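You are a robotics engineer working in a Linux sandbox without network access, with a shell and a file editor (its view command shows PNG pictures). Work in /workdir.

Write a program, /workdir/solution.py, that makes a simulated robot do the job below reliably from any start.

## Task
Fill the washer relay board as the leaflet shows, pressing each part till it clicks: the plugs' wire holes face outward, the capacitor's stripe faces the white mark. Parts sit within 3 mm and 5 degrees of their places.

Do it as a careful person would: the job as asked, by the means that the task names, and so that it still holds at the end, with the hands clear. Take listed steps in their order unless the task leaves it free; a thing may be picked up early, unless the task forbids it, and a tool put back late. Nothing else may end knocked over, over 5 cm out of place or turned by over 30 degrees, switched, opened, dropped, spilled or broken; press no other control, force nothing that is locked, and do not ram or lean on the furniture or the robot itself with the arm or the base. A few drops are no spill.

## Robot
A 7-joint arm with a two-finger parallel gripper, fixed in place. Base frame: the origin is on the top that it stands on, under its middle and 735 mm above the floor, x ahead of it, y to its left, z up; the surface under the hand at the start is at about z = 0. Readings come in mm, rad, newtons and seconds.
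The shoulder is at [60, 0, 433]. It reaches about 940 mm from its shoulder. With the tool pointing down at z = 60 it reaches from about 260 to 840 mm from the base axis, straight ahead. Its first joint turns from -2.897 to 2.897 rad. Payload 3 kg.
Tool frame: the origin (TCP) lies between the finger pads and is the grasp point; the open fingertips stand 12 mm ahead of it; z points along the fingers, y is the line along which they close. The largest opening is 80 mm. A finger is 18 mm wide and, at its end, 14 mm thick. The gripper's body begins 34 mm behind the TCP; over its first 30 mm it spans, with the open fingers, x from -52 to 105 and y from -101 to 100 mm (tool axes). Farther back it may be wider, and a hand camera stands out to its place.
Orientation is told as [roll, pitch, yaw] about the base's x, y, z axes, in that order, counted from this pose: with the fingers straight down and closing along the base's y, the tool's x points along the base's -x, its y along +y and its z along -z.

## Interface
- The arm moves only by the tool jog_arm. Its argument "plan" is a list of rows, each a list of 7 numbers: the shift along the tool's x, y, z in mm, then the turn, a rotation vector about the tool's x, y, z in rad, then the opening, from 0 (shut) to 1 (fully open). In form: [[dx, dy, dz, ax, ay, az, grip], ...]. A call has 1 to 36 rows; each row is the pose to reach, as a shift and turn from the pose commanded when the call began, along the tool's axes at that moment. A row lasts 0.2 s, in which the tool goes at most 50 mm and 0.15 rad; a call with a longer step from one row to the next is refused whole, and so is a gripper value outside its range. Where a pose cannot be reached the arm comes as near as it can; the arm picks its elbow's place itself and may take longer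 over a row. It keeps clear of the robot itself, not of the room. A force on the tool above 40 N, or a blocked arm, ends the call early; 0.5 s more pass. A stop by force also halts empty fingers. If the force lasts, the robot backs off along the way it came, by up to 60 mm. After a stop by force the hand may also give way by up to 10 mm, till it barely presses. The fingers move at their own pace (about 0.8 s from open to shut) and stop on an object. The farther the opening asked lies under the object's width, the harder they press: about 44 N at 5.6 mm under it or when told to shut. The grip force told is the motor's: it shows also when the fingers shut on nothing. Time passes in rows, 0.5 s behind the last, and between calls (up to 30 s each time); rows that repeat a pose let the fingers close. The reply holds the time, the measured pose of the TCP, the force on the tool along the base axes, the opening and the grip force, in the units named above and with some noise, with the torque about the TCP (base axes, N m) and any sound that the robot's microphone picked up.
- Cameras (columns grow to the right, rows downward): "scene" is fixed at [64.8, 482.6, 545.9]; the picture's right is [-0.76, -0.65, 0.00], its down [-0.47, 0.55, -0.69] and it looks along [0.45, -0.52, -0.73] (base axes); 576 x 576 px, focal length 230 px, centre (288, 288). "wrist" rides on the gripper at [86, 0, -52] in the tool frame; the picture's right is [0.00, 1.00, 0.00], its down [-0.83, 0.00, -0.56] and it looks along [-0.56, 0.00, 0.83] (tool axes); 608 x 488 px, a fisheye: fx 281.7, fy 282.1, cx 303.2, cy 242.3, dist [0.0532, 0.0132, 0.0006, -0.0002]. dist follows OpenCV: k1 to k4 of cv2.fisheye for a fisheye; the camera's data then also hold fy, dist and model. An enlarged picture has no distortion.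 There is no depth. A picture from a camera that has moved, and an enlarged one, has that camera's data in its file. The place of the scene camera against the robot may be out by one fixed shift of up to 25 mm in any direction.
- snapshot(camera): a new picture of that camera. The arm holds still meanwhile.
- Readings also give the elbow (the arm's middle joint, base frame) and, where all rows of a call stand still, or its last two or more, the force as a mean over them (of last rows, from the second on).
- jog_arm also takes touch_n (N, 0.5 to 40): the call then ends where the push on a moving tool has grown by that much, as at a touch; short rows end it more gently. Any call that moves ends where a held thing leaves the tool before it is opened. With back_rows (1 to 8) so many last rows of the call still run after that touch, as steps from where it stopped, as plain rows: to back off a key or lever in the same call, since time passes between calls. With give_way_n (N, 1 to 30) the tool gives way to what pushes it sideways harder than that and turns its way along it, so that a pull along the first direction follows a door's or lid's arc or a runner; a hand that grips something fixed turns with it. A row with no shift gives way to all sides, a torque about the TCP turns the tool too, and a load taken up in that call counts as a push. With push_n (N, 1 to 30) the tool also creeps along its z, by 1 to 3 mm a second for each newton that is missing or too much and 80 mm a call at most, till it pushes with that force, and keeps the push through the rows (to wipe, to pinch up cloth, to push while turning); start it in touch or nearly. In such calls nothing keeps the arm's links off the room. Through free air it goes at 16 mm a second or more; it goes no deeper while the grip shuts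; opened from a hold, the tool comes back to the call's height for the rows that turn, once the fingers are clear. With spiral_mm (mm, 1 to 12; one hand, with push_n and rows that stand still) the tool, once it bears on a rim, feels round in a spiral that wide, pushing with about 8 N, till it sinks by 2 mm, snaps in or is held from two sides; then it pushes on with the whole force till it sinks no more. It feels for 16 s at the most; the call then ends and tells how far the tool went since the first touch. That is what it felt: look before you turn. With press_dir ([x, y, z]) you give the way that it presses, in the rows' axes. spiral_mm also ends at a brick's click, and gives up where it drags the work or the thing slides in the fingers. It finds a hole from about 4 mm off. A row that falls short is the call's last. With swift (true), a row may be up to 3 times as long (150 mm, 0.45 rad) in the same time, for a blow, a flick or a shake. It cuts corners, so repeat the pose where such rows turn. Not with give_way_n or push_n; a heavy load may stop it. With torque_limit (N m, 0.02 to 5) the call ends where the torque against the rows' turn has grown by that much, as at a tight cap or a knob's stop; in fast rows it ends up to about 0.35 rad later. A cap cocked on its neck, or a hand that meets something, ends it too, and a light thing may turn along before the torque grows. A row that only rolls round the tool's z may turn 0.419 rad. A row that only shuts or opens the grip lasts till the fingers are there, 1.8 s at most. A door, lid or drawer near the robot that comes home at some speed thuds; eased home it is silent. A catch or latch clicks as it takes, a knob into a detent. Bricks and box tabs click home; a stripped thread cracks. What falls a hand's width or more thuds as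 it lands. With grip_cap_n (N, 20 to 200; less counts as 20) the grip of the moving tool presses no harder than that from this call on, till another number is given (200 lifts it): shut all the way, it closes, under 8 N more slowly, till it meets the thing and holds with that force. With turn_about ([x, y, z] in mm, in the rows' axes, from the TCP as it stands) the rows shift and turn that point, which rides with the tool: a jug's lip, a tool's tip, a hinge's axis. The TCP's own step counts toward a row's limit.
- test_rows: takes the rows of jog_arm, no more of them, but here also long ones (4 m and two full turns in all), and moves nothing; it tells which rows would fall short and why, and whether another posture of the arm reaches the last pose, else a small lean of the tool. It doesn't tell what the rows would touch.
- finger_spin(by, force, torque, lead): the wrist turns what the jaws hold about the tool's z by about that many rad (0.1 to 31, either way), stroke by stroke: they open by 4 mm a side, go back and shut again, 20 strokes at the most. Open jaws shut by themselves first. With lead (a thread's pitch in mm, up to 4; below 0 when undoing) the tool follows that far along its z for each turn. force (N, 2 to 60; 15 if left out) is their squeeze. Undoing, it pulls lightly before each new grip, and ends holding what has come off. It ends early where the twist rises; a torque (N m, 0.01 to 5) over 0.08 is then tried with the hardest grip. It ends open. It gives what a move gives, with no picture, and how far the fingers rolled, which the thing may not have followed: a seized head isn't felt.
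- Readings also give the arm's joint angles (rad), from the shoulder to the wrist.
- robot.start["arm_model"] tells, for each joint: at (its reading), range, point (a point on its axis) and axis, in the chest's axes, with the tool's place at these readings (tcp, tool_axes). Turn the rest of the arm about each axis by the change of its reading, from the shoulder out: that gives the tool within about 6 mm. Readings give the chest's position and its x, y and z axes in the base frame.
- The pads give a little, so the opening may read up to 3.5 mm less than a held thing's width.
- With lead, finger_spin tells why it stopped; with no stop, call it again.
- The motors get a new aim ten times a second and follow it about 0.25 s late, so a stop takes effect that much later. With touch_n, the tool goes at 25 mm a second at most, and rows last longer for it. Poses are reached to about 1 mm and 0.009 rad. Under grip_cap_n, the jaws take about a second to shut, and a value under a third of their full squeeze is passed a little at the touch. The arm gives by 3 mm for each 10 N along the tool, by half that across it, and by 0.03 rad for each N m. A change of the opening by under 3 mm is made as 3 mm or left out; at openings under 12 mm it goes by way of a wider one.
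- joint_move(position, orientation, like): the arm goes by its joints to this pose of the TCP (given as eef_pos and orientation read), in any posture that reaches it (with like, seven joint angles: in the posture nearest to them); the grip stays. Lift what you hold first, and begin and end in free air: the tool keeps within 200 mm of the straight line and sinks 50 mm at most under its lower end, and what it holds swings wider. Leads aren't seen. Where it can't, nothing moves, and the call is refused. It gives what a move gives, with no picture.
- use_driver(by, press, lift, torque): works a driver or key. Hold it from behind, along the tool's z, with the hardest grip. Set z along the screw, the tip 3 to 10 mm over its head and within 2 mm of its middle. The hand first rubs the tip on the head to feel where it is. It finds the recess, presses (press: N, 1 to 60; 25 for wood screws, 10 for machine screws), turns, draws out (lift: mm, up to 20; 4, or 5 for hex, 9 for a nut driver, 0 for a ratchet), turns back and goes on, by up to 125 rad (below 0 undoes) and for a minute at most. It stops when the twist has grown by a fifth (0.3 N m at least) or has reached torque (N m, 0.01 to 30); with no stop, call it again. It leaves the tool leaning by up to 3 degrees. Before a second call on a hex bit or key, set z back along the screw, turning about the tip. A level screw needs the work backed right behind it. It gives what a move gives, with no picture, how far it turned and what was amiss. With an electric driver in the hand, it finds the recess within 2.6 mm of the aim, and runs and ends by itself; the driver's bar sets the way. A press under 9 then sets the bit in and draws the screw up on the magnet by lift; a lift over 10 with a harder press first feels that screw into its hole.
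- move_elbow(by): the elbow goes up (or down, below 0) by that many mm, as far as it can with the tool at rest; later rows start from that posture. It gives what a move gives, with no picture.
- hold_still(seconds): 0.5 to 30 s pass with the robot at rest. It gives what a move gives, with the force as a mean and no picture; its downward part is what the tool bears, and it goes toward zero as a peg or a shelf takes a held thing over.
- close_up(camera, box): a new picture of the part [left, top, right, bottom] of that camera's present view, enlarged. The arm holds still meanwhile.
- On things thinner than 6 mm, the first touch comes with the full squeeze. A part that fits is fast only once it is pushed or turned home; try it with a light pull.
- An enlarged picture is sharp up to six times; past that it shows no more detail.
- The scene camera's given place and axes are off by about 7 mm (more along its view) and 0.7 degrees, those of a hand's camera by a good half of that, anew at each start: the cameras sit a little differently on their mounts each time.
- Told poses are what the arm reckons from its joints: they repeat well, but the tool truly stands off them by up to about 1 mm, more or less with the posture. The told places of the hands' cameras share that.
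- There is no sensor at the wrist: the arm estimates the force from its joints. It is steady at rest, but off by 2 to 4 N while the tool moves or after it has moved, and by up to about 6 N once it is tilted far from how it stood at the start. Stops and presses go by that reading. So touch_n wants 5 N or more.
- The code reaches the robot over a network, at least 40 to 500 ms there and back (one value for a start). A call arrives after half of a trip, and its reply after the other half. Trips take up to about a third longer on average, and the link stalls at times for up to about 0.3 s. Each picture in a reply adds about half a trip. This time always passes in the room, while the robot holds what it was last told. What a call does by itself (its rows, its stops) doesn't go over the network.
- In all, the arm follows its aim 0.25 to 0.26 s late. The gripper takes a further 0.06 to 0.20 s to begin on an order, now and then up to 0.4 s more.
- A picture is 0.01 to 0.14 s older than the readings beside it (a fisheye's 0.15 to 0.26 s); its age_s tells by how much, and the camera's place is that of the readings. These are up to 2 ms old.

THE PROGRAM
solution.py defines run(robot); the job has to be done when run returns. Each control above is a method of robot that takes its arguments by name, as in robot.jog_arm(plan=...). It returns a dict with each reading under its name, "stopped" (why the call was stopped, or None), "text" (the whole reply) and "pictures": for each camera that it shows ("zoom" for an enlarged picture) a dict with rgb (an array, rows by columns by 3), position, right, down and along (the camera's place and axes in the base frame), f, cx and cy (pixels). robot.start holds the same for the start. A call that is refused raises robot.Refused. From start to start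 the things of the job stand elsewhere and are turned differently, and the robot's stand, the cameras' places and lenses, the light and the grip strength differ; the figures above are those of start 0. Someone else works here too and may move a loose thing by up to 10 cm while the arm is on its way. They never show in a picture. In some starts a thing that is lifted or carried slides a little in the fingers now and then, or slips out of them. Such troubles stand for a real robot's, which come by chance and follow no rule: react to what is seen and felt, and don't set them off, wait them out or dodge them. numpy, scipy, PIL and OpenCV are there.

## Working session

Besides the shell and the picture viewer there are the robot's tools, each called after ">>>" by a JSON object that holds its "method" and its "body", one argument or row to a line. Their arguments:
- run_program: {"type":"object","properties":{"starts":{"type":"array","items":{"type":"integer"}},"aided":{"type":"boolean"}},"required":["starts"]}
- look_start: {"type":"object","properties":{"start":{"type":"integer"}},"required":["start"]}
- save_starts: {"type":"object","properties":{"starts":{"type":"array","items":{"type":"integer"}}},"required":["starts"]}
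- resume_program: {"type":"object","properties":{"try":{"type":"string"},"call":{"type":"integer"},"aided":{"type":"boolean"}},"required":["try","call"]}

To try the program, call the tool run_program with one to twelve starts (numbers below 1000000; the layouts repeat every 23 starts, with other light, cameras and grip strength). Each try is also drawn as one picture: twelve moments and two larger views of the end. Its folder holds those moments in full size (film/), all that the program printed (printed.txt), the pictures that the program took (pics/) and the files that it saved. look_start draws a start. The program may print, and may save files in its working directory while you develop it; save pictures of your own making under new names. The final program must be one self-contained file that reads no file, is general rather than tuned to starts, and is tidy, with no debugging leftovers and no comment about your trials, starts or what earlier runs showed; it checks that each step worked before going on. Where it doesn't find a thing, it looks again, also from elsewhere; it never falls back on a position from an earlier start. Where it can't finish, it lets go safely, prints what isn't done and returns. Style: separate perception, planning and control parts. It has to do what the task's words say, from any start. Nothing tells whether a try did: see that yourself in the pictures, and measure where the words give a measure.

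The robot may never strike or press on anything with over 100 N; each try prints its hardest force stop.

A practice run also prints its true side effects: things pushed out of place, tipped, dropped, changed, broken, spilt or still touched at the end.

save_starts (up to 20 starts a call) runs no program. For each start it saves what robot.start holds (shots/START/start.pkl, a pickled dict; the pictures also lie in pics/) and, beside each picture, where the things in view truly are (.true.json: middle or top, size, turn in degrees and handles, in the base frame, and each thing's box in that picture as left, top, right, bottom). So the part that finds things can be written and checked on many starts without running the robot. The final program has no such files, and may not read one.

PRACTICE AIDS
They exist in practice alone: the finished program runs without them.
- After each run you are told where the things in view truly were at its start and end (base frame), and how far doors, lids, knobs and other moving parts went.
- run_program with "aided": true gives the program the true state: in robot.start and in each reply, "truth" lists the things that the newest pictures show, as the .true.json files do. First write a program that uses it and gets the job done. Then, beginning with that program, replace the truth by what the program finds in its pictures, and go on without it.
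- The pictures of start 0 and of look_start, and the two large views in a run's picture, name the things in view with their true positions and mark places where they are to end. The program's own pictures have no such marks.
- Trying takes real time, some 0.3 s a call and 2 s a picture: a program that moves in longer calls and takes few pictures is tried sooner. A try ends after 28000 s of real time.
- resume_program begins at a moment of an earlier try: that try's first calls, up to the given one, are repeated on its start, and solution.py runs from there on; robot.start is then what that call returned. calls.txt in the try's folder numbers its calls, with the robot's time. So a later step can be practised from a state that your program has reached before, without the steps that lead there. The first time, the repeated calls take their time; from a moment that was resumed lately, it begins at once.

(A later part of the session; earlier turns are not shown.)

```bash
cd /workdir && cat src/f_parts.py src/g_marks.py
```

```text
# ======================================================================================
# Perception: the parts
# ======================================================================================

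LEAST_SCORE, GOOD_SCORE, PLAIN_SCORE = 0.47, 0.62, 0.8
FIN_THICKNESS, FIN_ROOT = 1.5, -5.0
LEVELS = (0.0, PLATE_TOP, BOARD_TOP, SOCKET_TOP)
FLOORS = [Box.spanning((*-box.half[:2], -60), (*box.half[:2], top)) for box, top in ((PLATE, PLATE_TOP), (FRAME, BOARD_TOP))]
FIXTURE_EDGES = np.concatenate([BOARD_WIRE.points, Wire.drawn(rectangle(*2 * PLATE.half[:2]), PLATE_TOP, 3).points])
FIN_PLACES = np.linspace(-1, 1, 7) * (HEAT_SINK.half[0] - FIN_THICKNESS / 2)


@functools.lru_cache(maxsize=None)
def part_wire(kind, step=1.2):
    """The edges of a part about its middle; they are a little rounded."""
    half = kind.half - 0.18
    body = Wire.prism(outline_of(kind, -0.18), -half[2], half[2], step)
    if kind is not HEAT_SINK:
        return body
    wires = [body.only((body.points[:, 2] < half[2] - 0.01) | (np.abs(body.points[:, 0]) > half[0] - 0.01))]
    for x in np.sort(np.add.outer(FIN_PLACES, (-FIN_THICKNESS / 2, FIN_THICKNESS / 2)).ravel())[1:-1]:
        wires.append(Wire.line(np.array([x, -half[1], half[2]]), np.array([x, half[1], half[2]]), (Z, Z), 3 * step))
        wires += [Wire.line(np.array([x, side * half[1], FIN_ROOT]), np.array([x, side * half[1], half[2]]),
                            (Y * side, Y * side), 3 * step) for side in (-1, 1)]
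    for side in (-1, 1):
        wires.append(Wire.line(np.array([-half[0], side * half[1], FIN_ROOT]),
                               np.array([half[0], side * half[1], FIN_ROOT]), (Y * side, Y * side), step))
    return Wire.joined(wires)


@functools.lru_cache(maxsize=None)
def part_skin(kind, step=3.0):
    """Points that cover a part's surface, about its middle."""
    points = kind.box.skin(step)
    if kind.round:
        points[:, :2] = unit(points[:, :2]) * np.abs(points[:, :2]).max(1, keepdims=True)
    return points


def depth_below(kind, rotation):
    """How far a turned part reaches down from its middle."""
    if kind.round:
        return kind.half[2] * abs(rotation[2, 2]) + kind.half[0] * np.hypot(*rotation[2, :2])
    return np.abs(rotation[2]) @ kind.half + kind.pins * max(rotation[2, 2], 0)


def lean_of(kind, place):
    """How far a part is tipped from resting on a face."""
    if kind.round:
        return abs(wrap(np.arccos(np.clip(place[2, 2], -1, 1)), np.pi / 2))
    return np.arccos(min(np.abs(place[2, :3]).max(), 1))


def ground_under(point, board):
    """The height of what lies under a point, and how far it is from there to a step in the ground."""
    local = apply(inverse(board), point) * (1, 1, 0)
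    plate, frame = (np.abs(local[:2]) - box.half[:2] for box in (PLATE, FRAME))
    if frame.max() < 0:
        return SOCKET_FLOOR, 0.0
    if plate.max() < 0:
        return PLATE_TOP, min(-plate.max(), np.linalg.norm(np.maximum(frame, 0)))
    return 0.0, np.linalg.norm(np.maximum(plate, 0))


def unrest(kind, place, board, others):
    """By how much a placed part hovers off what would have to bear it, or is sunk into something."""
    skin = apply(place, part_skin(kind))
    local, edges = apply(inverse(board), skin), apply(inverse(place) @ board, FIXTURE_EDGES)
    if kind.round:
        edges = np.outer(np.linalg.norm(edges[:, :2], axis=1), X) + edges * Z
    floor = min(local[:, 2].min(), *(box.distance(local).min() for box in FLOORS))
    prop = min([Box(np.eye(4), kind.half).distance(edges).min()] + [box.distance(skin).min() / 2 for box in others])
    return max(abs(min(floor, prop)), prop if lean_of(kind, place) > 6 * DEG else 0)


def downhill(point, board, within):
    """The ways in which the ground steps down near a point."""
    local = apply(inverse(board), point)[:2]
    ways = []
    for box, axis in itertools.product((PLATE, FRAME), (0, 1)):
        beyond = np.abs(local) - box.half[:2]
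        if abs(beyond[axis]) < within and beyond[1 - axis] < within:
            ways.append(board[:3, axis] * np.sign(local[axis]))
    return ways


def attitudes(kind):
    """For each face on which a part's shape can rest, its rotations on level ground."""
    lying, on_end, on_top = turn(X * np.pi / 2), turn(Y * np.pi / 2), turn(X * np.pi)
    yaws = np.arange(0, 360 if kind is HEAT_SINK else 180, 10) * DEG
    if kind.round:
        return [[np.eye(3)], [turn(Z * yaw) @ lying for yaw in yaws]]
    faces = [np.eye(3), lying] + [on_end] * (kind.size[0] not in kind.size[1:]) + [on_top] * (kind is HEAT_SINK)
    return [[turn(Z * yaw) @ face for yaw in yaws] for face in faces]


def borders(view, kind, place, screens, width=1.3):
    """Points just inside and just outside a placed part's outline."""
    wire = visible_wire(part_wire(kind, 2.4), screens, outline=True)(view, place).placed(place)
    outward = unit(np.cross(wire.tangents, wire.points - view.eye))
    outward *= np.sign(np.einsum("ni,ni->n", outward, wire.points - place[:3, 3]))[:, None]
    return wire.points - width * outward, wire.points + width * outward


def fin_pairs():
    """Pairs of points on the heat sink with their face's normal: fin against gap, and two on a plain face."""
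    half, pitch = HEAT_SINK.half, FIN_PLACES[1] - FIN_PLACES[0]
    finned, plain = [], []
    for x, way in [*itertools.product(FIN_PLACES[:-1], [1]), *itertools.product(FIN_PLACES[1:], [-1])]:
        across = X * way * pitch / 2
        finned += [((x, y, half[2]), across, Z) for y in (-5.5, 0, 5.5)]
        finned += [((x, side * half[1], z), across, Y * side) for side in (-1, 1) for z in (-3, 2, 6.5, 11)]
        plain += [((0.9 * x, side * half[1], z), across, Y * side) for side in (-1, 1) for z in (-11, -7)]
        plain += [((0.9 * x, y, -half[2]), across, -Z) for y in (-4, 4)]
        plain += [((side * half[0], 0.45 * x, z), across[[1, 0, 2]], X * side) for side in (-1, 1) for z in (-9, 0, 9)]
    return np.array(finned), np.array(plain)


FIN_PAIRS = fin_pairs()


def surface_merits(view, kind, place, shifts, width, screens):
    """How well a part explains the picture's colours under each shift; the heat sink is known by its fins."""
    if kind is not HEAT_SINK:
        inside, outside = borders(view, kind, place, screens, width)
        if len(inside) < 8:
            return np.zeros(len(shifts))
        within, without = (sample(view.layer(kind.colour), shifted_pixels(view, points, shifts))[..., 0].mean(1)
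                           for points in (inside, outside))
        return within - 0.65 * without
    merits = np.zeros(len(shifts))
    for pairs, finned in zip(FIN_PAIRS, (True, False)):
        first, step, normals = (pairs[:, column] @ place[:3, :3].T for column in range(3))
        first = first + place[:3, 3]
        weights = np.maximum((normals * unit(view.eye - first)).sum(1) - 0.15, 0) * view.shows(first, screens)
        seen = weights > 0
        if seen.any():
            one, other = (sample(view.layer("tones"), shifted_pixels(view, points[seen], shifts))[..., 1]
                          for points in (first, first + step))
            values = np.tanh((one - other) / 0.3) if finned else -np.tanh(np.abs(one - other) / 0.2)
            merits += values @ weights[seen] / (weights.sum() + 3)
    return merits


def part_merits(view, kind, place, shifts, blur, screens):
    """How well a part explains the picture's edges and colours under each shift."""
    wire = visible_wire(part_wire(kind, 2.4), screens, outline=kind is HEAT_SINK)(view, place).placed(place)
    if len(wire.points) < 8:
        return np.zeros(len(shifts))
    return (edge_merits(view, wire, shifts, blur, "tones")
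            + 0.6 * surface_merits(view, kind, place, shifts, max(1.0, 1.2 * blur), screens))


def refine_part(kind, views, start, leeway, screens=(), axes=np.eye(3)):
    """The pose near a start at which a part's edges lie on those in the pictures, and a score from 0 to 1.

    The leeway is along and about the given axes. Each picture may be out by a little of its own.
    """
    def arrange(values, index):
        place = pose(turn(axes @ values[3:6]) @ start[:3, :3], start[:3, 3] + axes @ values[:3])
        return place, views[index].camera @ pose(None, (*values[6 + 2 * index:][:2], 0))

    reaches = np.minimum((2.2, 1.6, 1.2, 0.9, 0.7), 1.0 if kind is HEAT_SINK else 9)
    leeway = [*leeway] + [0.3 if len(views) > 1 else 0.01] * (2 * len(views))
    values, agreement = fit_wire(views, visible_wire(part_wire(kind), screens), arrange, np.zeros(len(leeway)),
                                 leeway, reaches)
    place = arrange(values, 0)[0]
    surfaces = [surface_merits(view, kind, place, (view.eye - arrange(values, index)[1][:3, 3])[None], 1.3, screens)
                for index, view in enumerate(views)]
    if kind is HEAT_SINK:
        return place, 0.55 * agreement + 0.45 * np.max(surfaces)
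    return place, 0.7 * agreement + 0.3 * np.mean(surfaces)


def shows_part(view, kind, place, screens):
    """Whether a picture has most of the edges of a placed part."""
    _, agreement = fit_wire([view], visible_wire(part_wire(kind), screens),
                            lambda values, _: (shifted(place, values), view.camera), np.zeros(3), [0.4] * 3, (1.2, 0.9, 0.7))
    return agreement > 0.42


def rest_part(kind, views, start, leeway, board, screens):
    """A refined pose, and a score that is the lower the less a part could rest like that.

    One picture tells little of the depth, so the part may move along the line of sight to another level.
    """
    place, score = refine_part(kind, views, start, leeway, screens)
    if len(views) == 1 and unrest(kind, place, board, screens) > 2:
        ray, lowest = place[:3, 3] - views[0].eye, place[2, 3] - depth_below(kind, place[:3, :3])
        options = [shifted(place, ray * (height - lowest) / ray[2]) for height in LEVELS if abs(height - lowest) < 20]
        start = min([place, *options], key=lambda option: unrest(kind, option, board, screens))
        place, score = refine_part(kind, views, start, (*leeway[:2], 0.2, *leeway[3:]), screens)
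    return place, score - 0.013 * np.clip(unrest(kind, place, board, screens) - 1, 0, 5.5) ** 2


def best_of(trials, count):
    return [place for _, place in sorted(trials, key=lambda trial: -trial[0])[:count]]


def best_fit(fits):
    return max(fits, key=lambda fit: fit[1])


def best_shift(kind, views, place, shifts, blur, screens):
    merits = sum(part_merits(view, kind, place, shifts, blur, screens) for view in views)
    return merits.max(), shifted(place, shifts[merits.argmax()])


def locate(kind, views, seed, reach, board, screens=(), effort=1):
    """The pose of a part's shape within reach of a seed point, and its score. More effort follows up more guesses."""
    size = np.linalg.norm(kind.half)
    uneven = ground_under(seed, board)[1] < size + reach
    rises = (-8, -4, 0, 4, 8) if uneven and len(views) > 1 else [0]
    coarse = 1.6 if kind is HEAT_SINK else 2.2

    def roughly(rotation, sunk=0.0):
        place = pose(rotation, (*seed[:2], max(ground_under(seed, board)[0] - sunk, 0) + depth_below(kind, rotation)))
        return best_shift(kind, views, place, grid(*[spaced(-reach, reach, coarse)] * 2, rises), 0.6 * coarse, screens)

    def finely(starts, turns, leeway, count=4):
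        shifts = grid(*[spaced(-3, 3, 1.0)] * 2, (-2, 0, 2) if len(rises) > 1 else [0])
        trials = [best_shift(kind, views, pose(rotation @ start[:3, :3], start[:3, 3]), shifts, 0.6, screens)
                  for start in starts for rotation in turns]
        return best_fit(rest_part(kind, views, start, leeway, board, screens) for start in best_of(trials, count * effort))

    swings = [turn(Z * angle * DEG) for angle in (-4, 0, 4)]
    flat = [best_of([roughly(rotation) for rotation in face], 3 * effort) for face in attitudes(kind)]
    resting = (3, 3, 3 if uneven else 0.1 + 0.3 * kind.pins, 0.004, 0.004, 0.2)
    place, score = best_fit(finely(starts, swings, resting, 2) for starts in flat)
    if score > 0.55 and ground_under(place[:3, 3], board)[1] > size + 2:
        return place, score
    hinges = [np.cross(Z, way) for way in downhill(place[:3, 3], board, size)]
    leaning = []
    for rotation in sum(attitudes(kind), []):
        edges = [edge * sign for edge in rotation.T for sign in (1, -1) if abs(edge[2]) < 0.5 and effort > 1]
        leaning += [roughly(turn(hinge * angle * DEG) @ rotation, PLATE_TOP) for hinge in hinges + edges for angle in (13, 25, 36)]
    leaning = best_of(leaning, 5 * effort)
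    tips = [turn(turn(Z * way) @ X * angle * DEG) for way in np.arange(8) * 45 * DEG for angle in (10, 25)]
    loose = (3, 3, 3, 0.2, 0.2, 0.2)
    tilted, tilted_score = best_fit([finely([place] + [starts[0] for starts in flat], tips, loose)]
                                    + ([finely(leaning, swings, loose)] if leaning else []))
    return (tilted, tilted_score) if tilted_score > score + (0.03 if len(views) > 1 else 0.07) else (place, score)


def stands_round(kind, place):
    """Whether a part looks the same after any turn about the vertical."""
    return kind.round and abs(place[2, 2]) > 0.95


def relocate(kind, view, place, reach, screens=()):
    """The pose and score of a part that should rest about as it did, within reach of where it was."""
    shifts = grid(*[spaced(-reach, reach, 1.5)] * 2, [0])
    angles = [0] if stands_round(kind, place) else np.arange(-2, 3) * min(reach, 6) * DEG
    trials = [best_shift(kind, [view], pose(turn(Z * angle) @ place[:3, :3], place[:3, 3]), shifts, 0.9, screens)
              for angle in angles]
    leeway = (3, 3, 0.1, 0.002, 0.002, 1e-4 if stands_round(kind, place) else 0.2)
    return best_fit(refine_part(kind, [view], start, leeway, screens) for start in best_of(trials, 2))


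def locate_held(kind, view, held):
    """The pose in the tool's frame and the score of a part that may have slid or swung between the pads.

    The less a pose differs from the one before, the likelier it is; a slide is likeliest downwards, a swing is rare.
    """
    axes, place = view.tool[:3, :3], view.tool @ held

    def doubt(shifts, angle):
        return 0.012 * np.abs(shifts[..., 2]) + 0.03 * np.linalg.norm(shifts[..., :2], axis=-1) + abs(angle)

    def refined(start, leeway):
        found, score = refine_part(kind, [view], start, leeway, axes=axes)
        return found, score - doubt(found[:3, 3] - place[:3, 3], gap(found, place)[1])

    fits = [refined(place, (0.5, 0.3, 0.5, 0.005, 0.01, 0.005))]
    if fits[0][1] < 0.75:
        shifts, trials = grid(spaced(-7, 7, 1.0), [0], spaced(-4, 12, 1.0)) @ axes.T, []
        for angle in np.arange(-30, 31, 5) * DEG:
            swung = pose(turn(axes[:, 1] * angle) @ place[:3, :3], place[:3, 3])
            merits = part_merits(view, kind, swung, shifts, 0.7, ()) - 1.3 * doubt(shifts, angle)
            trials.append((merits.max(), shifted(swung, shifts[merits.argmax()])))
        fits += [refined(trial, (0.7, 0.3, 0.7, 0.005, 0.02, 0.005)) for trial in best_of(trials, 4)]
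    found, score = best_fit(fits)
    return inverse(view.tool) @ found, score


# ======================================================================================
# Perception: which way round a part lies
# ======================================================================================

CAN_TOP = CAPACITOR.half[2] + 0.7


@dataclass
class Mark:
    """A patch on a part's face, and how much it differs from its border on a logarithmic scale."""
    inside: np.ndarray
    border: np.ndarray
    normal: np.ndarray
    contrast: float


def patch(face, middle, length, width, contrast, rise=0.0):
    """A rectangular mark on a face, which is a pose with its z pointing out of the part."""
    inside = grid(spaced(-length / 2, length / 2, 0.35), spaced(-width / 2, width / 2, 0.35), [rise])
    border = Wire.drawn(rectangle(length + 2, width + 2), 0, 0.7).points
    return Mark(apply(face, inside + (*middle, 0)), apply(face, border + (*middle, 0)), face[:3, 2], contrast)


def disc(face, diameter, border, contrast):
    inside = np.concatenate([Wire.drawn(circle(diameter * share), 0, 1).points for share in (0.45, 0.75)])
    return Mark(apply(face, inside), apply(face, Wire.drawn(circle(border), 0, 1).points), face[:3, 2], contrast)


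@functools.lru_cache(maxsize=None)
def part_marks(kind):
    """The print, screws, wire holes and pins that tell a part's faces apart."""
    top, front = pose(None, Z * kind.half[2]), pose(turn(X * np.pi / 2), -Y * kind.half[1])
    bottom = pose(turn(X * np.pi), -Z * kind.half[2])
    if kind is TRANSFORMER:
        return [patch(top, (0, y), 13, 3, 0.12) for y in (-3, 3)]
    if kind is HEATER_RELAY:
        return [patch(top, (0, y), 9, 2.8, 0.15) for y in (-2.6, 2.6)]
    if kind is FUSE:
        return [patch(top, (0, y), 9, 2.6, 0.2) for y in (-2.2, 2.2)]
    if kind is CUBE_RELAY:
        return ([patch(top, (0, y), 9, 2.8, 0.2) for y in (-3, 3)]
                + [patch(bottom, pin, 2, 2, 0.3, 1.0) for pin in grid((-5.9, 5.9), (-4.6, 4.6))])
    if kind is CAPACITOR:
        return [disc(top, 13, 15.5, 0.25)]
    if kind is BUZZER:
        return [disc(top, 9.5, 13, 0.5)]
    if kind is HEAT_SINK:
        return []
    poles = round((kind.size[0] - 3) / 5)
    places = (np.arange(poles) - (poles - 1) / 2) * 5.08
    return [patch(front, (x, 1.8), 2.4, 4, 0.3) for x in places] + [patch(top, (x, 0), 2.6, 2.6, 0.2) for x in places]


@functools.lru_cache(maxsize=None)
def symmetries(kind):
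    """The turns after which a part's body has about the same shape as before."""
    if kind.round:
        return [np.eye(4), pose(turn(X * np.pi))]
    if kind is HEAT_SINK:
        return [np.eye(4)]
    turns = np.round(Rotation.create_group("O").as_matrix())
    return [pose(rotation) for rotation in turns if np.allclose(np.abs(rotation) @ kind.size, kind.size, atol=1)]


def mark_contrast(view, mark, place, screens):
    """How much a mark's patch differs from its border in a picture, and how well it can be seen, from 0 to 1."""
    inside, border = apply(place, mark.inside), apply(place, mark.border)
    middle = inside.mean(0)
    facing = (place[:3, :3] @ mark.normal) @ unit(view.eye - middle)
    if facing < 0.2 or view.shows(np.concatenate([inside[::7], border[::3]]), screens).mean() < 0.9:
        return 0.0, 0.0
    within, around = (sample(view.layer("tones"), view.pixels(points)) for points in (inside, border))
    within, around = (np.linalg.norm(tones - np.median(around, 0), axis=1) for tones in (within, around))
    return within.mean() - np.percentile(around, 30), ramp(facing, 0.2, 0.45) * ramp(facing * view.scale(middle), 0.3, 1.5)


def mark_evidence(view, mark, place, screens):
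    """How strongly a picture speaks for a mark, or below zero against it."""
    contrast, clearness = mark_contrast(view, mark, place, screens)
    return clearness * (np.clip(contrast / mark.contrast, 0, 1) - 0.45)


def orient(kind, views, place, screens=()):
    """Turns the pose of a part's shape so that its marks agree with the pictures.

    Gives the pose, and by how much it beats those with another top and those with another front.
    """
    marks = part_marks(kind)
    poses = [place @ symmetry for symmetry in symmetries(kind)]
    merits = np.array([sum(mark_evidence(view, mark, option, screens) for view in views for mark in marks)
                       for option in poses])
    best = poses[merits.argmax()]
    leads = [merits.max() - max((merit for merit, other in zip(merits, poses) if other[:3, axis] @ best[:3, axis] < 0.5),
                                default=-9) for axis in (2, 1)]
    return best, leads[0], (leads[1] if kind.keyed and not kind.round else 9)


def align_vents(views, place):
    """Turns a standing capacitor's pose by the least that puts its axes along the cross on its top."""
    top = ground_points(place, 5.2, 5.2, 0.2, CAN_TOP)
    fourfold = 0j
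    for view in views:
        tones = cv2.GaussianBlur(sample(view.layer("tones"), view.pixels(top))[..., 1], (0, 0), 1.5)
        down, across = np.gradient(tones)
        slopes = (across + 1j * down)[(np.linalg.norm(top - top.mean((0, 1)), axis=-1) < 4.8) & view.shows(top)]
        fourfold += np.sum(slopes ** 4 / (np.abs(slopes) ** 2 + 1e-9))
    return place @ flat_pose(0, 0, np.angle(fourfold) / 4)


def face_stripe(views, place, screens=()):
    """Turns a standing capacitor's pose about its axis till the stripe looks along -y. Also gives how clear that is."""
    def arc(radii, angles, heights):
        radius, angle, height = grid(radii, np.array(angles) * DEG, heights).T
        return np.column_stack([radius * np.sin(angle), -radius * np.cos(angle), height])

    within, beside = np.arange(-14, 15, 4), (-44, -39, -34, 34, 39, 44)
    marks = [Mark(arc((7.4, 7.9, 8.4), within, [CAN_TOP]), arc((7.6, 8.2), beside, [CAN_TOP - 0.8]), Z, 0.7),
             Mark(arc([9], within, (0, 5, 10)), arc([9], beside, (0, 5, 10)), -Y, 0.5)]
    poses = [align_vents(views, place) @ flat_pose(0, 0, quarter * np.pi / 2) for quarter in range(4)]
    merits = np.zeros(4)
    for (index, option), view, mark in itertools.product(enumerate(poses), views, marks):
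        contrast, clearness = mark_contrast(view, mark, option, screens)
        blue = sample(view.layer("blue"), view.pixels(apply(option, mark.inside))).mean()
        merits[index] += clearness * (min(contrast / mark.contrast, 1) * (1 - blue) - 0.45)
    return poses[merits.argmax()], np.diff(np.sort(merits))[-1]


def rivals(kind):
    """The other kinds that a kind could be mistaken for."""
    return [other for other in KINDS if other is not kind
            and (other.colour == kind.colour or not {kind.colour, other.colour} & set(HUES))]


def weight_of(score, views):
    """How much a reading counts: one from several pictures more than one from a single picture."""
    return score + 0.25 * min(len(views), 2)


def read_shape(kind, views, seed, board, screens):
    """The pose of a part's shape near a seed point, its score, and those of the pictures that show it there."""
    readings = []
    for effort in (1, 4):
        place, score = locate(kind, views[-3:], seed, 7, board, screens, effort)
        shown = [view for view in views if shows_part(view, kind, place, screens)]
        if 0 < len(shown) < len(views):
            place, score = locate(kind, shown[-3:], place[:3, 3], 5, board, screens)
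        readings.append((place, score, shown if score > LEAST_SCORE else []))
        if score > GOOD_SCORE and len(shown) > 1 or len(views) == 1:
            break
    return max(readings, key=lambda reading: weight_of(*reading[1:]))


def read_marks(kind, views, place, screens):
    """The pose of a part whose shape is located, and whether the pictures leave no doubt which way round it lies."""
    place, top, front = orient(kind, views, place, screens)
    if kind is WHITE_PLUG and len(views) > 1:
        place, _ = refine_part(kind, views[-3:], place, (1, 1, 0.6, 0.004, 0.004, 0.05), screens)
    if kind is CAPACITOR and place[2, 2] > 0.9:
        place, front = face_stripe(views, place, screens)
    return place, top > 0.3 and (front > 0.3 or place[2, 2] < 0.9)
```

```bash
cd /workdir && cat src/h_spots.py src/i_clutter.py src/p_motion.py
```

```text
# ======================================================================================
# Perception: small things that stand out from the bench
# ======================================================================================

SPOT_STEP = 1.5


@dataclass
class Spot:
    """A place where a part may lie, and the kinds that its colour allows."""
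    point: np.ndarray
    strength: float
    kinds: list


def standing_out(looks, shown):
    """For each cell of a map, how much it differs from the cells round it along every line through it."""
    least = np.full(shown.shape, np.inf, np.float32)
    for angle in np.arange(12) * 15 * DEG:
        offset = np.array([np.cos(angle), np.sin(angle)]) * 23 / SPOT_STEP
        ends = []
        for way in (1, -1):
            shift = np.float32([[1, 0, way * offset[0]], [0, 1, way * offset[1]]])
            other, known = (cv2.warpAffine(image, shift, shown.shape[::-1]) for image in (looks, shown))
            ends.append(np.linalg.norm(other - looks, axis=-1) * (known > 0.99))
        least = np.minimum(least, 0.75 * np.maximum(*ends) + 0.25 * np.minimum(*ends))
    return least * (shown > 0.99)


def find_spots(view, board, around, reach, screens=()):
    """The spots within reach of a place, the clearest first."""
    ground = ground_points(pose(board[:3, :3], (*around[:2], 0)), reach, reach, SPOT_STEP, 16)
    colours = view.colours(ground)
    shown = cv2.erode(view.shows(ground, screens).astype(np.float32), np.ones((5, 5)))
    tone = np.log(colours.mean(-1) + 16)
    ripple = np.abs(tone - cv2.medianBlur(tone, 3))
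    looks = cv2.GaussianBlur(np.dstack([tone, 1.3 * tints(colours), 3 * ripple]), (0, 0), 2.4 / SPOT_STEP)
    strength = cv2.GaussianBlur(standing_out(looks, shown), (0, 0), 3.5 / SPOT_STEP)
    peaks = (strength > 0.1) & (strength == ndimage.maximum_filter(strength, int(17 / SPOT_STEP)))
    shares = {colour: cv2.GaussianBlur(likeness(colours, colour), (0, 0), 3 / SPOT_STEP) for colour in HUES}
    spots = []
    for cell in zip(*np.nonzero(peaks)):
        colour = max(shares, key=lambda name: shares[name][cell])
        coloured = [kind for kind in KINDS if kind.colour == colour and shares[colour][cell] > 0.2]
        neutral = [kind for kind in KINDS if (kind.colour not in HUES or kind is CAPACITOR) and shares[colour][cell] < 0.6]
        spots.append(Spot(ground[cell], strength[cell], list(dict.fromkeys(coloured + neutral))))
    return sorted(spots, key=lambda spot: -spot.strength)


# ======================================================================================
# Perception: the leaflet's stand and the cloths on the bench
# ======================================================================================

LEAFLET_WIDTH, LEAFLET_DEPTH, LEAFLET_RIDGE = 420.0, 193.0, np.array([0, 135.0, 265.0])
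MAP_STEP, MAP_HALF = 6.0, np.array([720.0, 450.0])
MAP_LEVELS, HEAP_TOP = np.arange(0, 330, MAP_STEP), 170.0


def paperiness(view):
    """How much each pixel looks like white paper, from 0 to 1."""
    image = cv2.GaussianBlur(view.rgb * view.lens.balance, (0, 0), 1.0)
    value, tint = image.mean(-1), tints(image)
    bench = np.percentile(value[tint[..., 1] <= min(-0.2, np.percentile(tint[..., 1], 10))], 50)
    warmth = tint[..., 0] - tint[..., 1]
    return ramp(warmth, 0.0, 0.07) * ramp(warmth, 0.36, 0.24) * ramp(value / bench, 0.5, 0.8)


def find_leaflet(views, board):
    """The pose of the middle of the leaflet's lower edge, or None. The sheet leans back along that pose's y."""
    def on_sheet(across, up):
        return np.outer(across, X * LEAFLET_WIDTH / 2) + np.outer(up, LEAFLET_RIDGE)

    along, up, ends = np.linspace(-0.95, 0.95, 14), np.linspace(0.04, 0.6, 5), np.repeat((-1, 1), 5)
    edge = np.concatenate([on_sheet(along, 0 * along), on_sheet(ends, np.tile(up, 2))])
    inward = np.concatenate([np.tile(unit(LEAFLET_RIDGE), (14, 1)), np.outer(-ends, X)])
    outward = np.concatenate([np.tile(-Y, (14, 1)), np.outer(ends, X)])
    middle = on_sheet(*grid(np.linspace(-0.8, 0.8, 5), (0.2, 0.5, 0.8)).T)
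    layers = [paperiness(view) for view in views]

    def search(centre, shifts, angles, band):
        trials = []
        points = np.concatenate([edge + band * inward, edge + band * outward, middle])
        weights = np.concatenate([np.ones(len(edge)), -np.ones(len(edge)), np.full(len(middle), 0.4)]) / len(edge)
        for angle in angles:
            place = centre @ flat_pose(0, 0, angle)
            tried = apply(place, points) + (shifts @ board[:3, :3].T)[:, None]
            merits = sum(sample(layer, view.pixels(tried)) * view.covers(view.pixels(tried)) for view, layer in zip(views, layers))
            merits = merits @ weights / len(views)
            trials.append((merits.max(), shifted(place, board[:3, :3] @ shifts[merits.argmax()])))
        return trials

    rough = search(board, grid(spaced(-600, 600, 24), spaced(90, 400, 16), [0]), np.arange(-48, 49, 6) * DEG, 16)
    fine = [search(place, grid(spaced(-24, 24, 4), spaced(-16, 16, 4), [0]), np.arange(-4, 5) * DEG, 5) for place in best_of(rough, 4)]
    merit, place = max(itertools.chain(*fine), key=lambda trial: trial[0])
    return place if merit > 0.25 else None


def leaflet_boxes(leaflet):
    lean = np.arctan2(*LEAFLET_RIDGE[1:])
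    half = LEAFLET_WIDTH / 2 + 6
    sheet = Box.spanning((-half, -4, 0), (half, 90, np.linalg.norm(LEAFLET_RIDGE) + 5)).placed(pose(turn(X * -lean)))
    return [box.placed(leaflet) for box in (sheet, Box.spanning((-half, 80, 0), (half, LEAFLET_DEPTH, 160)))]


def heap_footprints(views, board, ground, screens):
    """The patches of ground that are covered by large things whose colour is neither the bench's nor grey, each with its tint."""
    local = apply(inverse(board), ground)
    colours = [(view.colours(ground), view.shows(ground, screens)) for view in views]
    colours = [(tints(seen), shown & (seen.max(-1) > 0.3 * np.median(seen[shown]))) for seen, shown in colours if shown.any()]
    beside = PLATE.distance(local) > 90
    bench = np.median(np.concatenate([tint[shown & beside] for tint, shown in colours]), 0)
    odd, plain = np.zeros(ground.shape[:2], bool), PLATE.distance(local) < 3
    for tint, shown in colours:
        share = np.clip(tint @ bench / (bench @ bench), -0.2, 1.45)
        difference = np.linalg.norm(tint - share[..., None] * bench, axis=-1)
        odd |= shown & (difference > 0.22)
        plain |= shown & (difference < 0.12)
    labels, count = ndimage.label(ndimage.binary_opening(ndimage.binary_closing(odd & ~plain), np.ones((3, 3))))
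    for label in range(1, count + 1):
        patch = ndimage.binary_fill_holes(labels == label)
        if patch.sum() * MAP_STEP ** 2 > 60 ** 2:
            yield patch, np.median(np.concatenate([tint[shown & patch] for tint, shown in colours]), 0)


def carve_heap(views, ground, patch, tint, screens):
    """The cells over a patch of ground that a heap may fill: those that no picture shows in another colour."""
    top = min(1.6 * ndimage.distance_transform_edt(patch).max() * MAP_STEP, HEAP_TOP)
    bulge = np.minimum(MAP_LEVELS, 0.3 * top)
    solid = (ndimage.distance_transform_edt(~patch)[..., None] * MAP_STEP <= bulge) & (MAP_LEVELS < top)
    for view in views:
        cells = np.nonzero(solid)
        points = ground[cells[:2]] + np.outer(MAP_LEVELS[cells[2]], Z)
        colours = view.colours(points)
        solid[cells] = ~((tints(colours) @ tint < 0.55 * tint @ tint) & (colours.max(-1) > 45) & view.shows(points, screens))
    return solid


def depths(solid):
    """For each cell of a map, its distance from the solid cells, or below zero from the free ones."""
    if not solid.any():
        return np.full(solid.shape, np.inf, np.float32)
    return np.float32(np.where(solid, 0.5 - ndimage.distance_transform_edt(solid),
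                               ndimage.distance_transform_edt(~solid) - 0.5) * MAP_STEP)


class Heaps:
    """The heaps of cloth round the fixture, as a map of distances. Narrow bits count as fringes that lie flat."""

    def __init__(self, views, board, screens):
        ground = ground_points(board, *MAP_HALF, MAP_STEP, 0)
        solid = np.zeros((*ground.shape[:2], len(MAP_LEVELS)), bool)
        self.to_map, self.nearest_points, fringes = inverse(board), [], solid.copy()
        for patch, tint in heap_footprints(views, board, ground, screens):
            solid |= carve_heap(views, ground, patch, tint, screens)
            fringes[patch, 0] = True
            self.nearest_points.append(min(ground[patch], key=lambda point: np.linalg.norm(point - board[:3, 3])))
        self.distances = depths((depths(depths(solid) < -16) < 17) | fringes)

    def distance(self, points):
        cells = np.rint((apply(self.to_map, points) + (*MAP_HALF, 0)) / MAP_STEP).astype(int)
        return self.distances[tuple(np.clip(cells[..., axis], 0, size - 1) for axis, size in zip((1, 0, 2), self.distances.shape))]

    def hides(self, points, eye):
        """Whether a heap stands between the eye and each point."""
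        return np.any([self.distance(points + (eye - points) * share) < 0 for share in np.linspace(0.08, 1, 24)], 0)

# ======================================================================================
# Planning: clearances, postures and paths
# ======================================================================================

BODY_POINTS = np.concatenate([box.skin(9) for box in HAND_BODY[:6]] + [box.skin(22) for box in HAND_BODY[6:]])
COARSE_BODY_POINTS = np.concatenate([box.skin(24) for box in HAND_BODY])
OWN_BOXES = [STAND.grown(8), PEDESTAL, COLUMN.grown(8), POLE, Box.spanning((-8, -68, 240), (128, 68, 380)),
             Box.spanning((-40, -100, 370), (160, 100, 500))]
BODY_MARGIN = 3.0
FINGER_MARGIN = 0.8
ARM_MARGIN = 8.0


@functools.lru_cache(maxsize=None)
def finger_points(opening):
    return np.concatenate([box.skin(4) for box in finger_boxes(opening)])


@dataclass
class Reach:
    """A pose of the tool with its opening, the shift from which it comes straight there, and the postures for that."""
    tool: np.ndarray
    opening: float
    back: np.ndarray
    joints: np.ndarray
    costs: np.ndarray

    @property
    def start(self):
        return shifted(self.tool, self.back)

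    def costs_from(self, joints):
        return self.costs + 0.3 * np.linalg.norm(self.joints - joints[..., None, :], axis=-1)


class Space:
    """The things that the robot has to keep clear of: boxes on the bench top, and heaps that may give a little."""

    def __init__(self, boxes, heaps=None, give=0.0, mishaps=()):
        self.things, self.heaps, self.give, self.mishaps = list(boxes), heaps, give, list(mishaps)
        self.boxes = self.things + OWN_BOXES
        self.centres = np.array([box.frame[:3, 3] for box in self.boxes])
        self.axes = np.array([box.frame[:3, :3] for box in self.boxes])
        self.halves = np.array([box.half for box in self.boxes])

    def including(self, boxes):
        return Space(self.things + boxes, self.heaps, self.give, self.mishaps)

    def reluctance(self, tool):
        """An added cost for poses like those at which something went wrong."""
        return 2.0 * sum(distance < 14 + 50 * (old[2, 3] > 90) and angle < 0.3
                         for old in self.mishaps for distance, angle in [gap(tool, old)])

    def distances(self, point):
        beyond = np.abs(np.einsum("nji,nj->ni", self.axes, point - self.centres)) - self.halves
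        return np.linalg.norm(np.maximum(beyond, 0), axis=1)

    def room(self, points, limit=40.0):
        """The least distance of the points from anything, told up to a limit."""
        low, high = points.min(0), points.max(0)
        least = min(limit, low[2], self.heaps.distance(points).min() + self.give if self.heaps else limit)
        reach = self.distances((low + high) / 2) - np.linalg.norm(high - low) / 2
        for index in np.argsort(reach):
            if reach[index] >= least:
                break
            least = min(least, self.boxes[index].distance(points).min())
        return least

    def hand_room(self, tool, opening, load=None, coarse=False):
        """The room to spare round the hand and what it carries; below zero it is too near something."""
        room = self.room(apply(tool, finger_points(round(opening)))) - FINGER_MARGIN
        if room > 0 and load is not None:
            room = min(room, self.room(apply(tool, load)))
        if room > 0:
            room = min(room, self.room(apply(tool, COARSE_BODY_POINTS if coarse else BODY_POINTS)) - BODY_MARGIN)
        return room

    def arm_room(self, joints):
        """The room to spare round the arm's links, for each of many postures."""
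        centres, radii = arm_balls(joints)
        room = (centres[..., 2] - radii).min(-1)
        if self.heaps:
            room = np.minimum(room, (self.heaps.distance(centres) - radii).min(-1) + self.give)
        for box in self.boxes:
            if box.frame[2, 3] + np.abs(box.frame[2, :3]) @ box.half < centres[..., 2].min() - 120:
                continue
            first = 5 if any(box is own for own in OWN_BOXES[4:]) else 0
            room = np.minimum(room, (box.distance(centres) - radii)[..., first:].min(-1))
        return room - ARM_MARGIN

    def good_postures(self, tool):
        """The clear postures for a tool pose and a cost for each; the least awkward comes first."""
        joints = postures(tool)
        joints = joints[(joints[:, 1] > -0.9) & (np.abs(joints[:, 2]) < 1.7) & (joints[:, 5] < 2.25)]
        joints = joints[(np.minimum(joints - JOINT_LOW, JOINT_HIGH - joints) > 0.06).all(1)]
        if len(joints) == 0:
            return joints, np.zeros(0)
        room = self.arm_room(joints)
        slack = np.minimum(joints - JOINT_LOW, JOINT_HIGH - joints)
        cost = (14 * (np.maximum(0.35 - slack, 0) ** 2).sum(1) + 0.5 * joints[:, 2] ** 2
                + np.maximum(35 - room, 0) / 35 + np.maximum(600 - link_poses(joints)[3][:, 2, 3], 0) / 120
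                + 4 * np.maximum(0.7 - joints[:, 3], 0))
        order = [index for index in np.argsort(cost) if room[index] > 0]
        return joints[order], cost[order]

    def reach(self, tool, openings, rise=0.0, load=None, upright=False):
        """How to come to a pose from a height above it, with the first opening that has room; or None."""
        for opening in openings:
            room = self.hand_room(tool, opening)
            if room <= 0:
                continue
            aslant = [tool[:3, 2] * rise / tool[2, 2]] if rise and not upright and -0.98 < tool[2, 2] < -0.5 else []
            for back in [Z * rise] + aslant:
                if (all(self.hand_room(shifted(tool, back * share), opening) > 0 for share in (0.25, 0.5, 0.75) if rise)
                        and self.hand_room(shifted(tool, back), opening, load) > 2):
                    joints, costs = self.good_postures(shifted(tool, back))
                    if rise and len(joints):
                        below, below_costs = self.good_postures(tool)
                        apart = np.abs(joints[:, None] - below).max(-1)
                        costs = (costs + np.where(apart < 0.4, below_costs + apart, np.inf).min(1, initial=np.inf)) / 2
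                    if np.isfinite(costs).any():
                        tight = max(2.5 - room, 0) / 2.5 + 0.4 * (opening != openings[0]) + self.reluctance(tool)
                        tight += self.reluctance(shifted(tool, back)) if rise else 0
                        return Reach(tool, opening, back, joints[np.isfinite(costs)], costs[np.isfinite(costs)] + tight)
        return None

    def way_out(self, tool, opening):
        """The shortest upward shift that takes the hand from a tight place into free air, or None."""
        outward, bare = unit([*(tool[:2, 3] - SHOULDER[:2]), 0]), Space([])
        least = min(bare.hand_room(tool, opening), 0) - 1
        for length, way in itertools.product((20, 45, 70, 100), unit([Z, Z + outward, -tool[:3, 2], Z + 3 * outward])):
            if self.hand_room(shifted(tool, way * length), opening) > 4 and all(
                    bare.hand_room(shifted(tool, way * length * share), opening) > least for share in (0.25, 0.5, 0.75)):
                return way * length
        return None

    def stretch_is_clear(self, start, end, opening, load, margin):
        """Whether the straight way between two postures is clear. The margin grows away from both ends."""
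        tools = link_poses(np.linspace(start, end, 9))[-1]
        length = sum(distance + 130 * angle for distance, angle in map(gap, tools[:-1], tools[1:]))
        shares = np.linspace(0, 1, int(length / 14) + 3)[1:-1]
        joints = start + (end - start) * shares[:, None]
        if self.arm_room(joints).min() < min(self.arm_room(start), 0) - ARM_MARGIN / 2:
            return False
        tools = link_poses(joints)[-1]
        needed = np.minimum(margin, np.minimum(shares, 1 - shares) * length * 0.15)
        order = np.argsort(np.abs(shares - 0.5))
        return all(self.hand_room(tools[i], opening, load, coarse=needed[i] > 9) > needed[i] - 1 for i in order)

    def path(self, start, end, opening, load=None, margin=12.0):
        """Postures that lead from start to end by clear straight stretches, or None."""
        clear = functools.partial(self.stretch_is_clear, opening=opening, load=load, margin=margin)
        if clear(start, end):
            return [end]
        ends = [link_poses(joints)[-1] for joints in (start, end)]
        layers = []
        for joints, tool in zip((start, end), ends):
            outward = unit([*(tool[:2, 3] - SHOULDER[:2]), 0])
            layer = [joints]
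            for rise, out in ((45, 0), (20, 50), (100, 20), (100, -60), (60, 100), (190, 0), (190, 80), (280, -40)):
                near = self.nearest_posture(shifted(tool, Z * rise + outward * out), joints)
                if near is not None and np.abs(near - joints).max() < 1.2:
                    layer.append(near)
            layers.append(layer)
        middle = []
        mean = (start + end) / 2
        tool = link_poses(mean)[-1]
        outward = unit([*(tool[:2, 3] - SHOULDER[:2]), 0])
        for radius, height in itertools.product((270, 340, 420), (110, 190, 300, 400)):
            place = SHOULDER * (1, 1, 0) + outward * radius + Z * height
            near = self.nearest_posture(pose(tool[:3, :3], place), mean)
            if near is not None:
                middle.append(near)
        nodes = layers[0] + layers[1] + middle
        nodes = [joints for index, joints in enumerate(nodes) if index in (0, len(layers[0]))
                 or self.hand_room(link_poses(joints)[-1], opening, load) > margin]
        return shortest_way(nodes, next(i for i, joints in enumerate(nodes) if joints is end), clear)

    def nearest_posture(self, tool, like):
        joints, cost = self.good_postures(tool)
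        if len(joints) == 0:
            return None
        return joints[np.argmin(np.linalg.norm(joints - like, axis=1) + 0.15 * cost)]


def shortest_way(nodes, goal, clear):
    """The cheapest chain of clear stretches from the first node to the goal; low ways cost less."""
    places = link_poses(np.array(nodes))[-1][:, :3, 3]
    queue, reached = [(0.0, 0, [])], set()
    while queue:
        cost, index, way = heapq.heappop(queue)
        if index in reached or (way and not clear(nodes[way[-1]], nodes[index])):
            continue
        reached.add(index)
        if index == goal:
            return [nodes[step] for step in way[1:] + [index]]
        for other in set(range(len(nodes))) - reached:
            step = np.linalg.norm(nodes[other] - nodes[index]) + 0.15 + places[other, 2] / 400
            heapq.heappush(queue, (cost + step, other, way + [index]))
    return None
```

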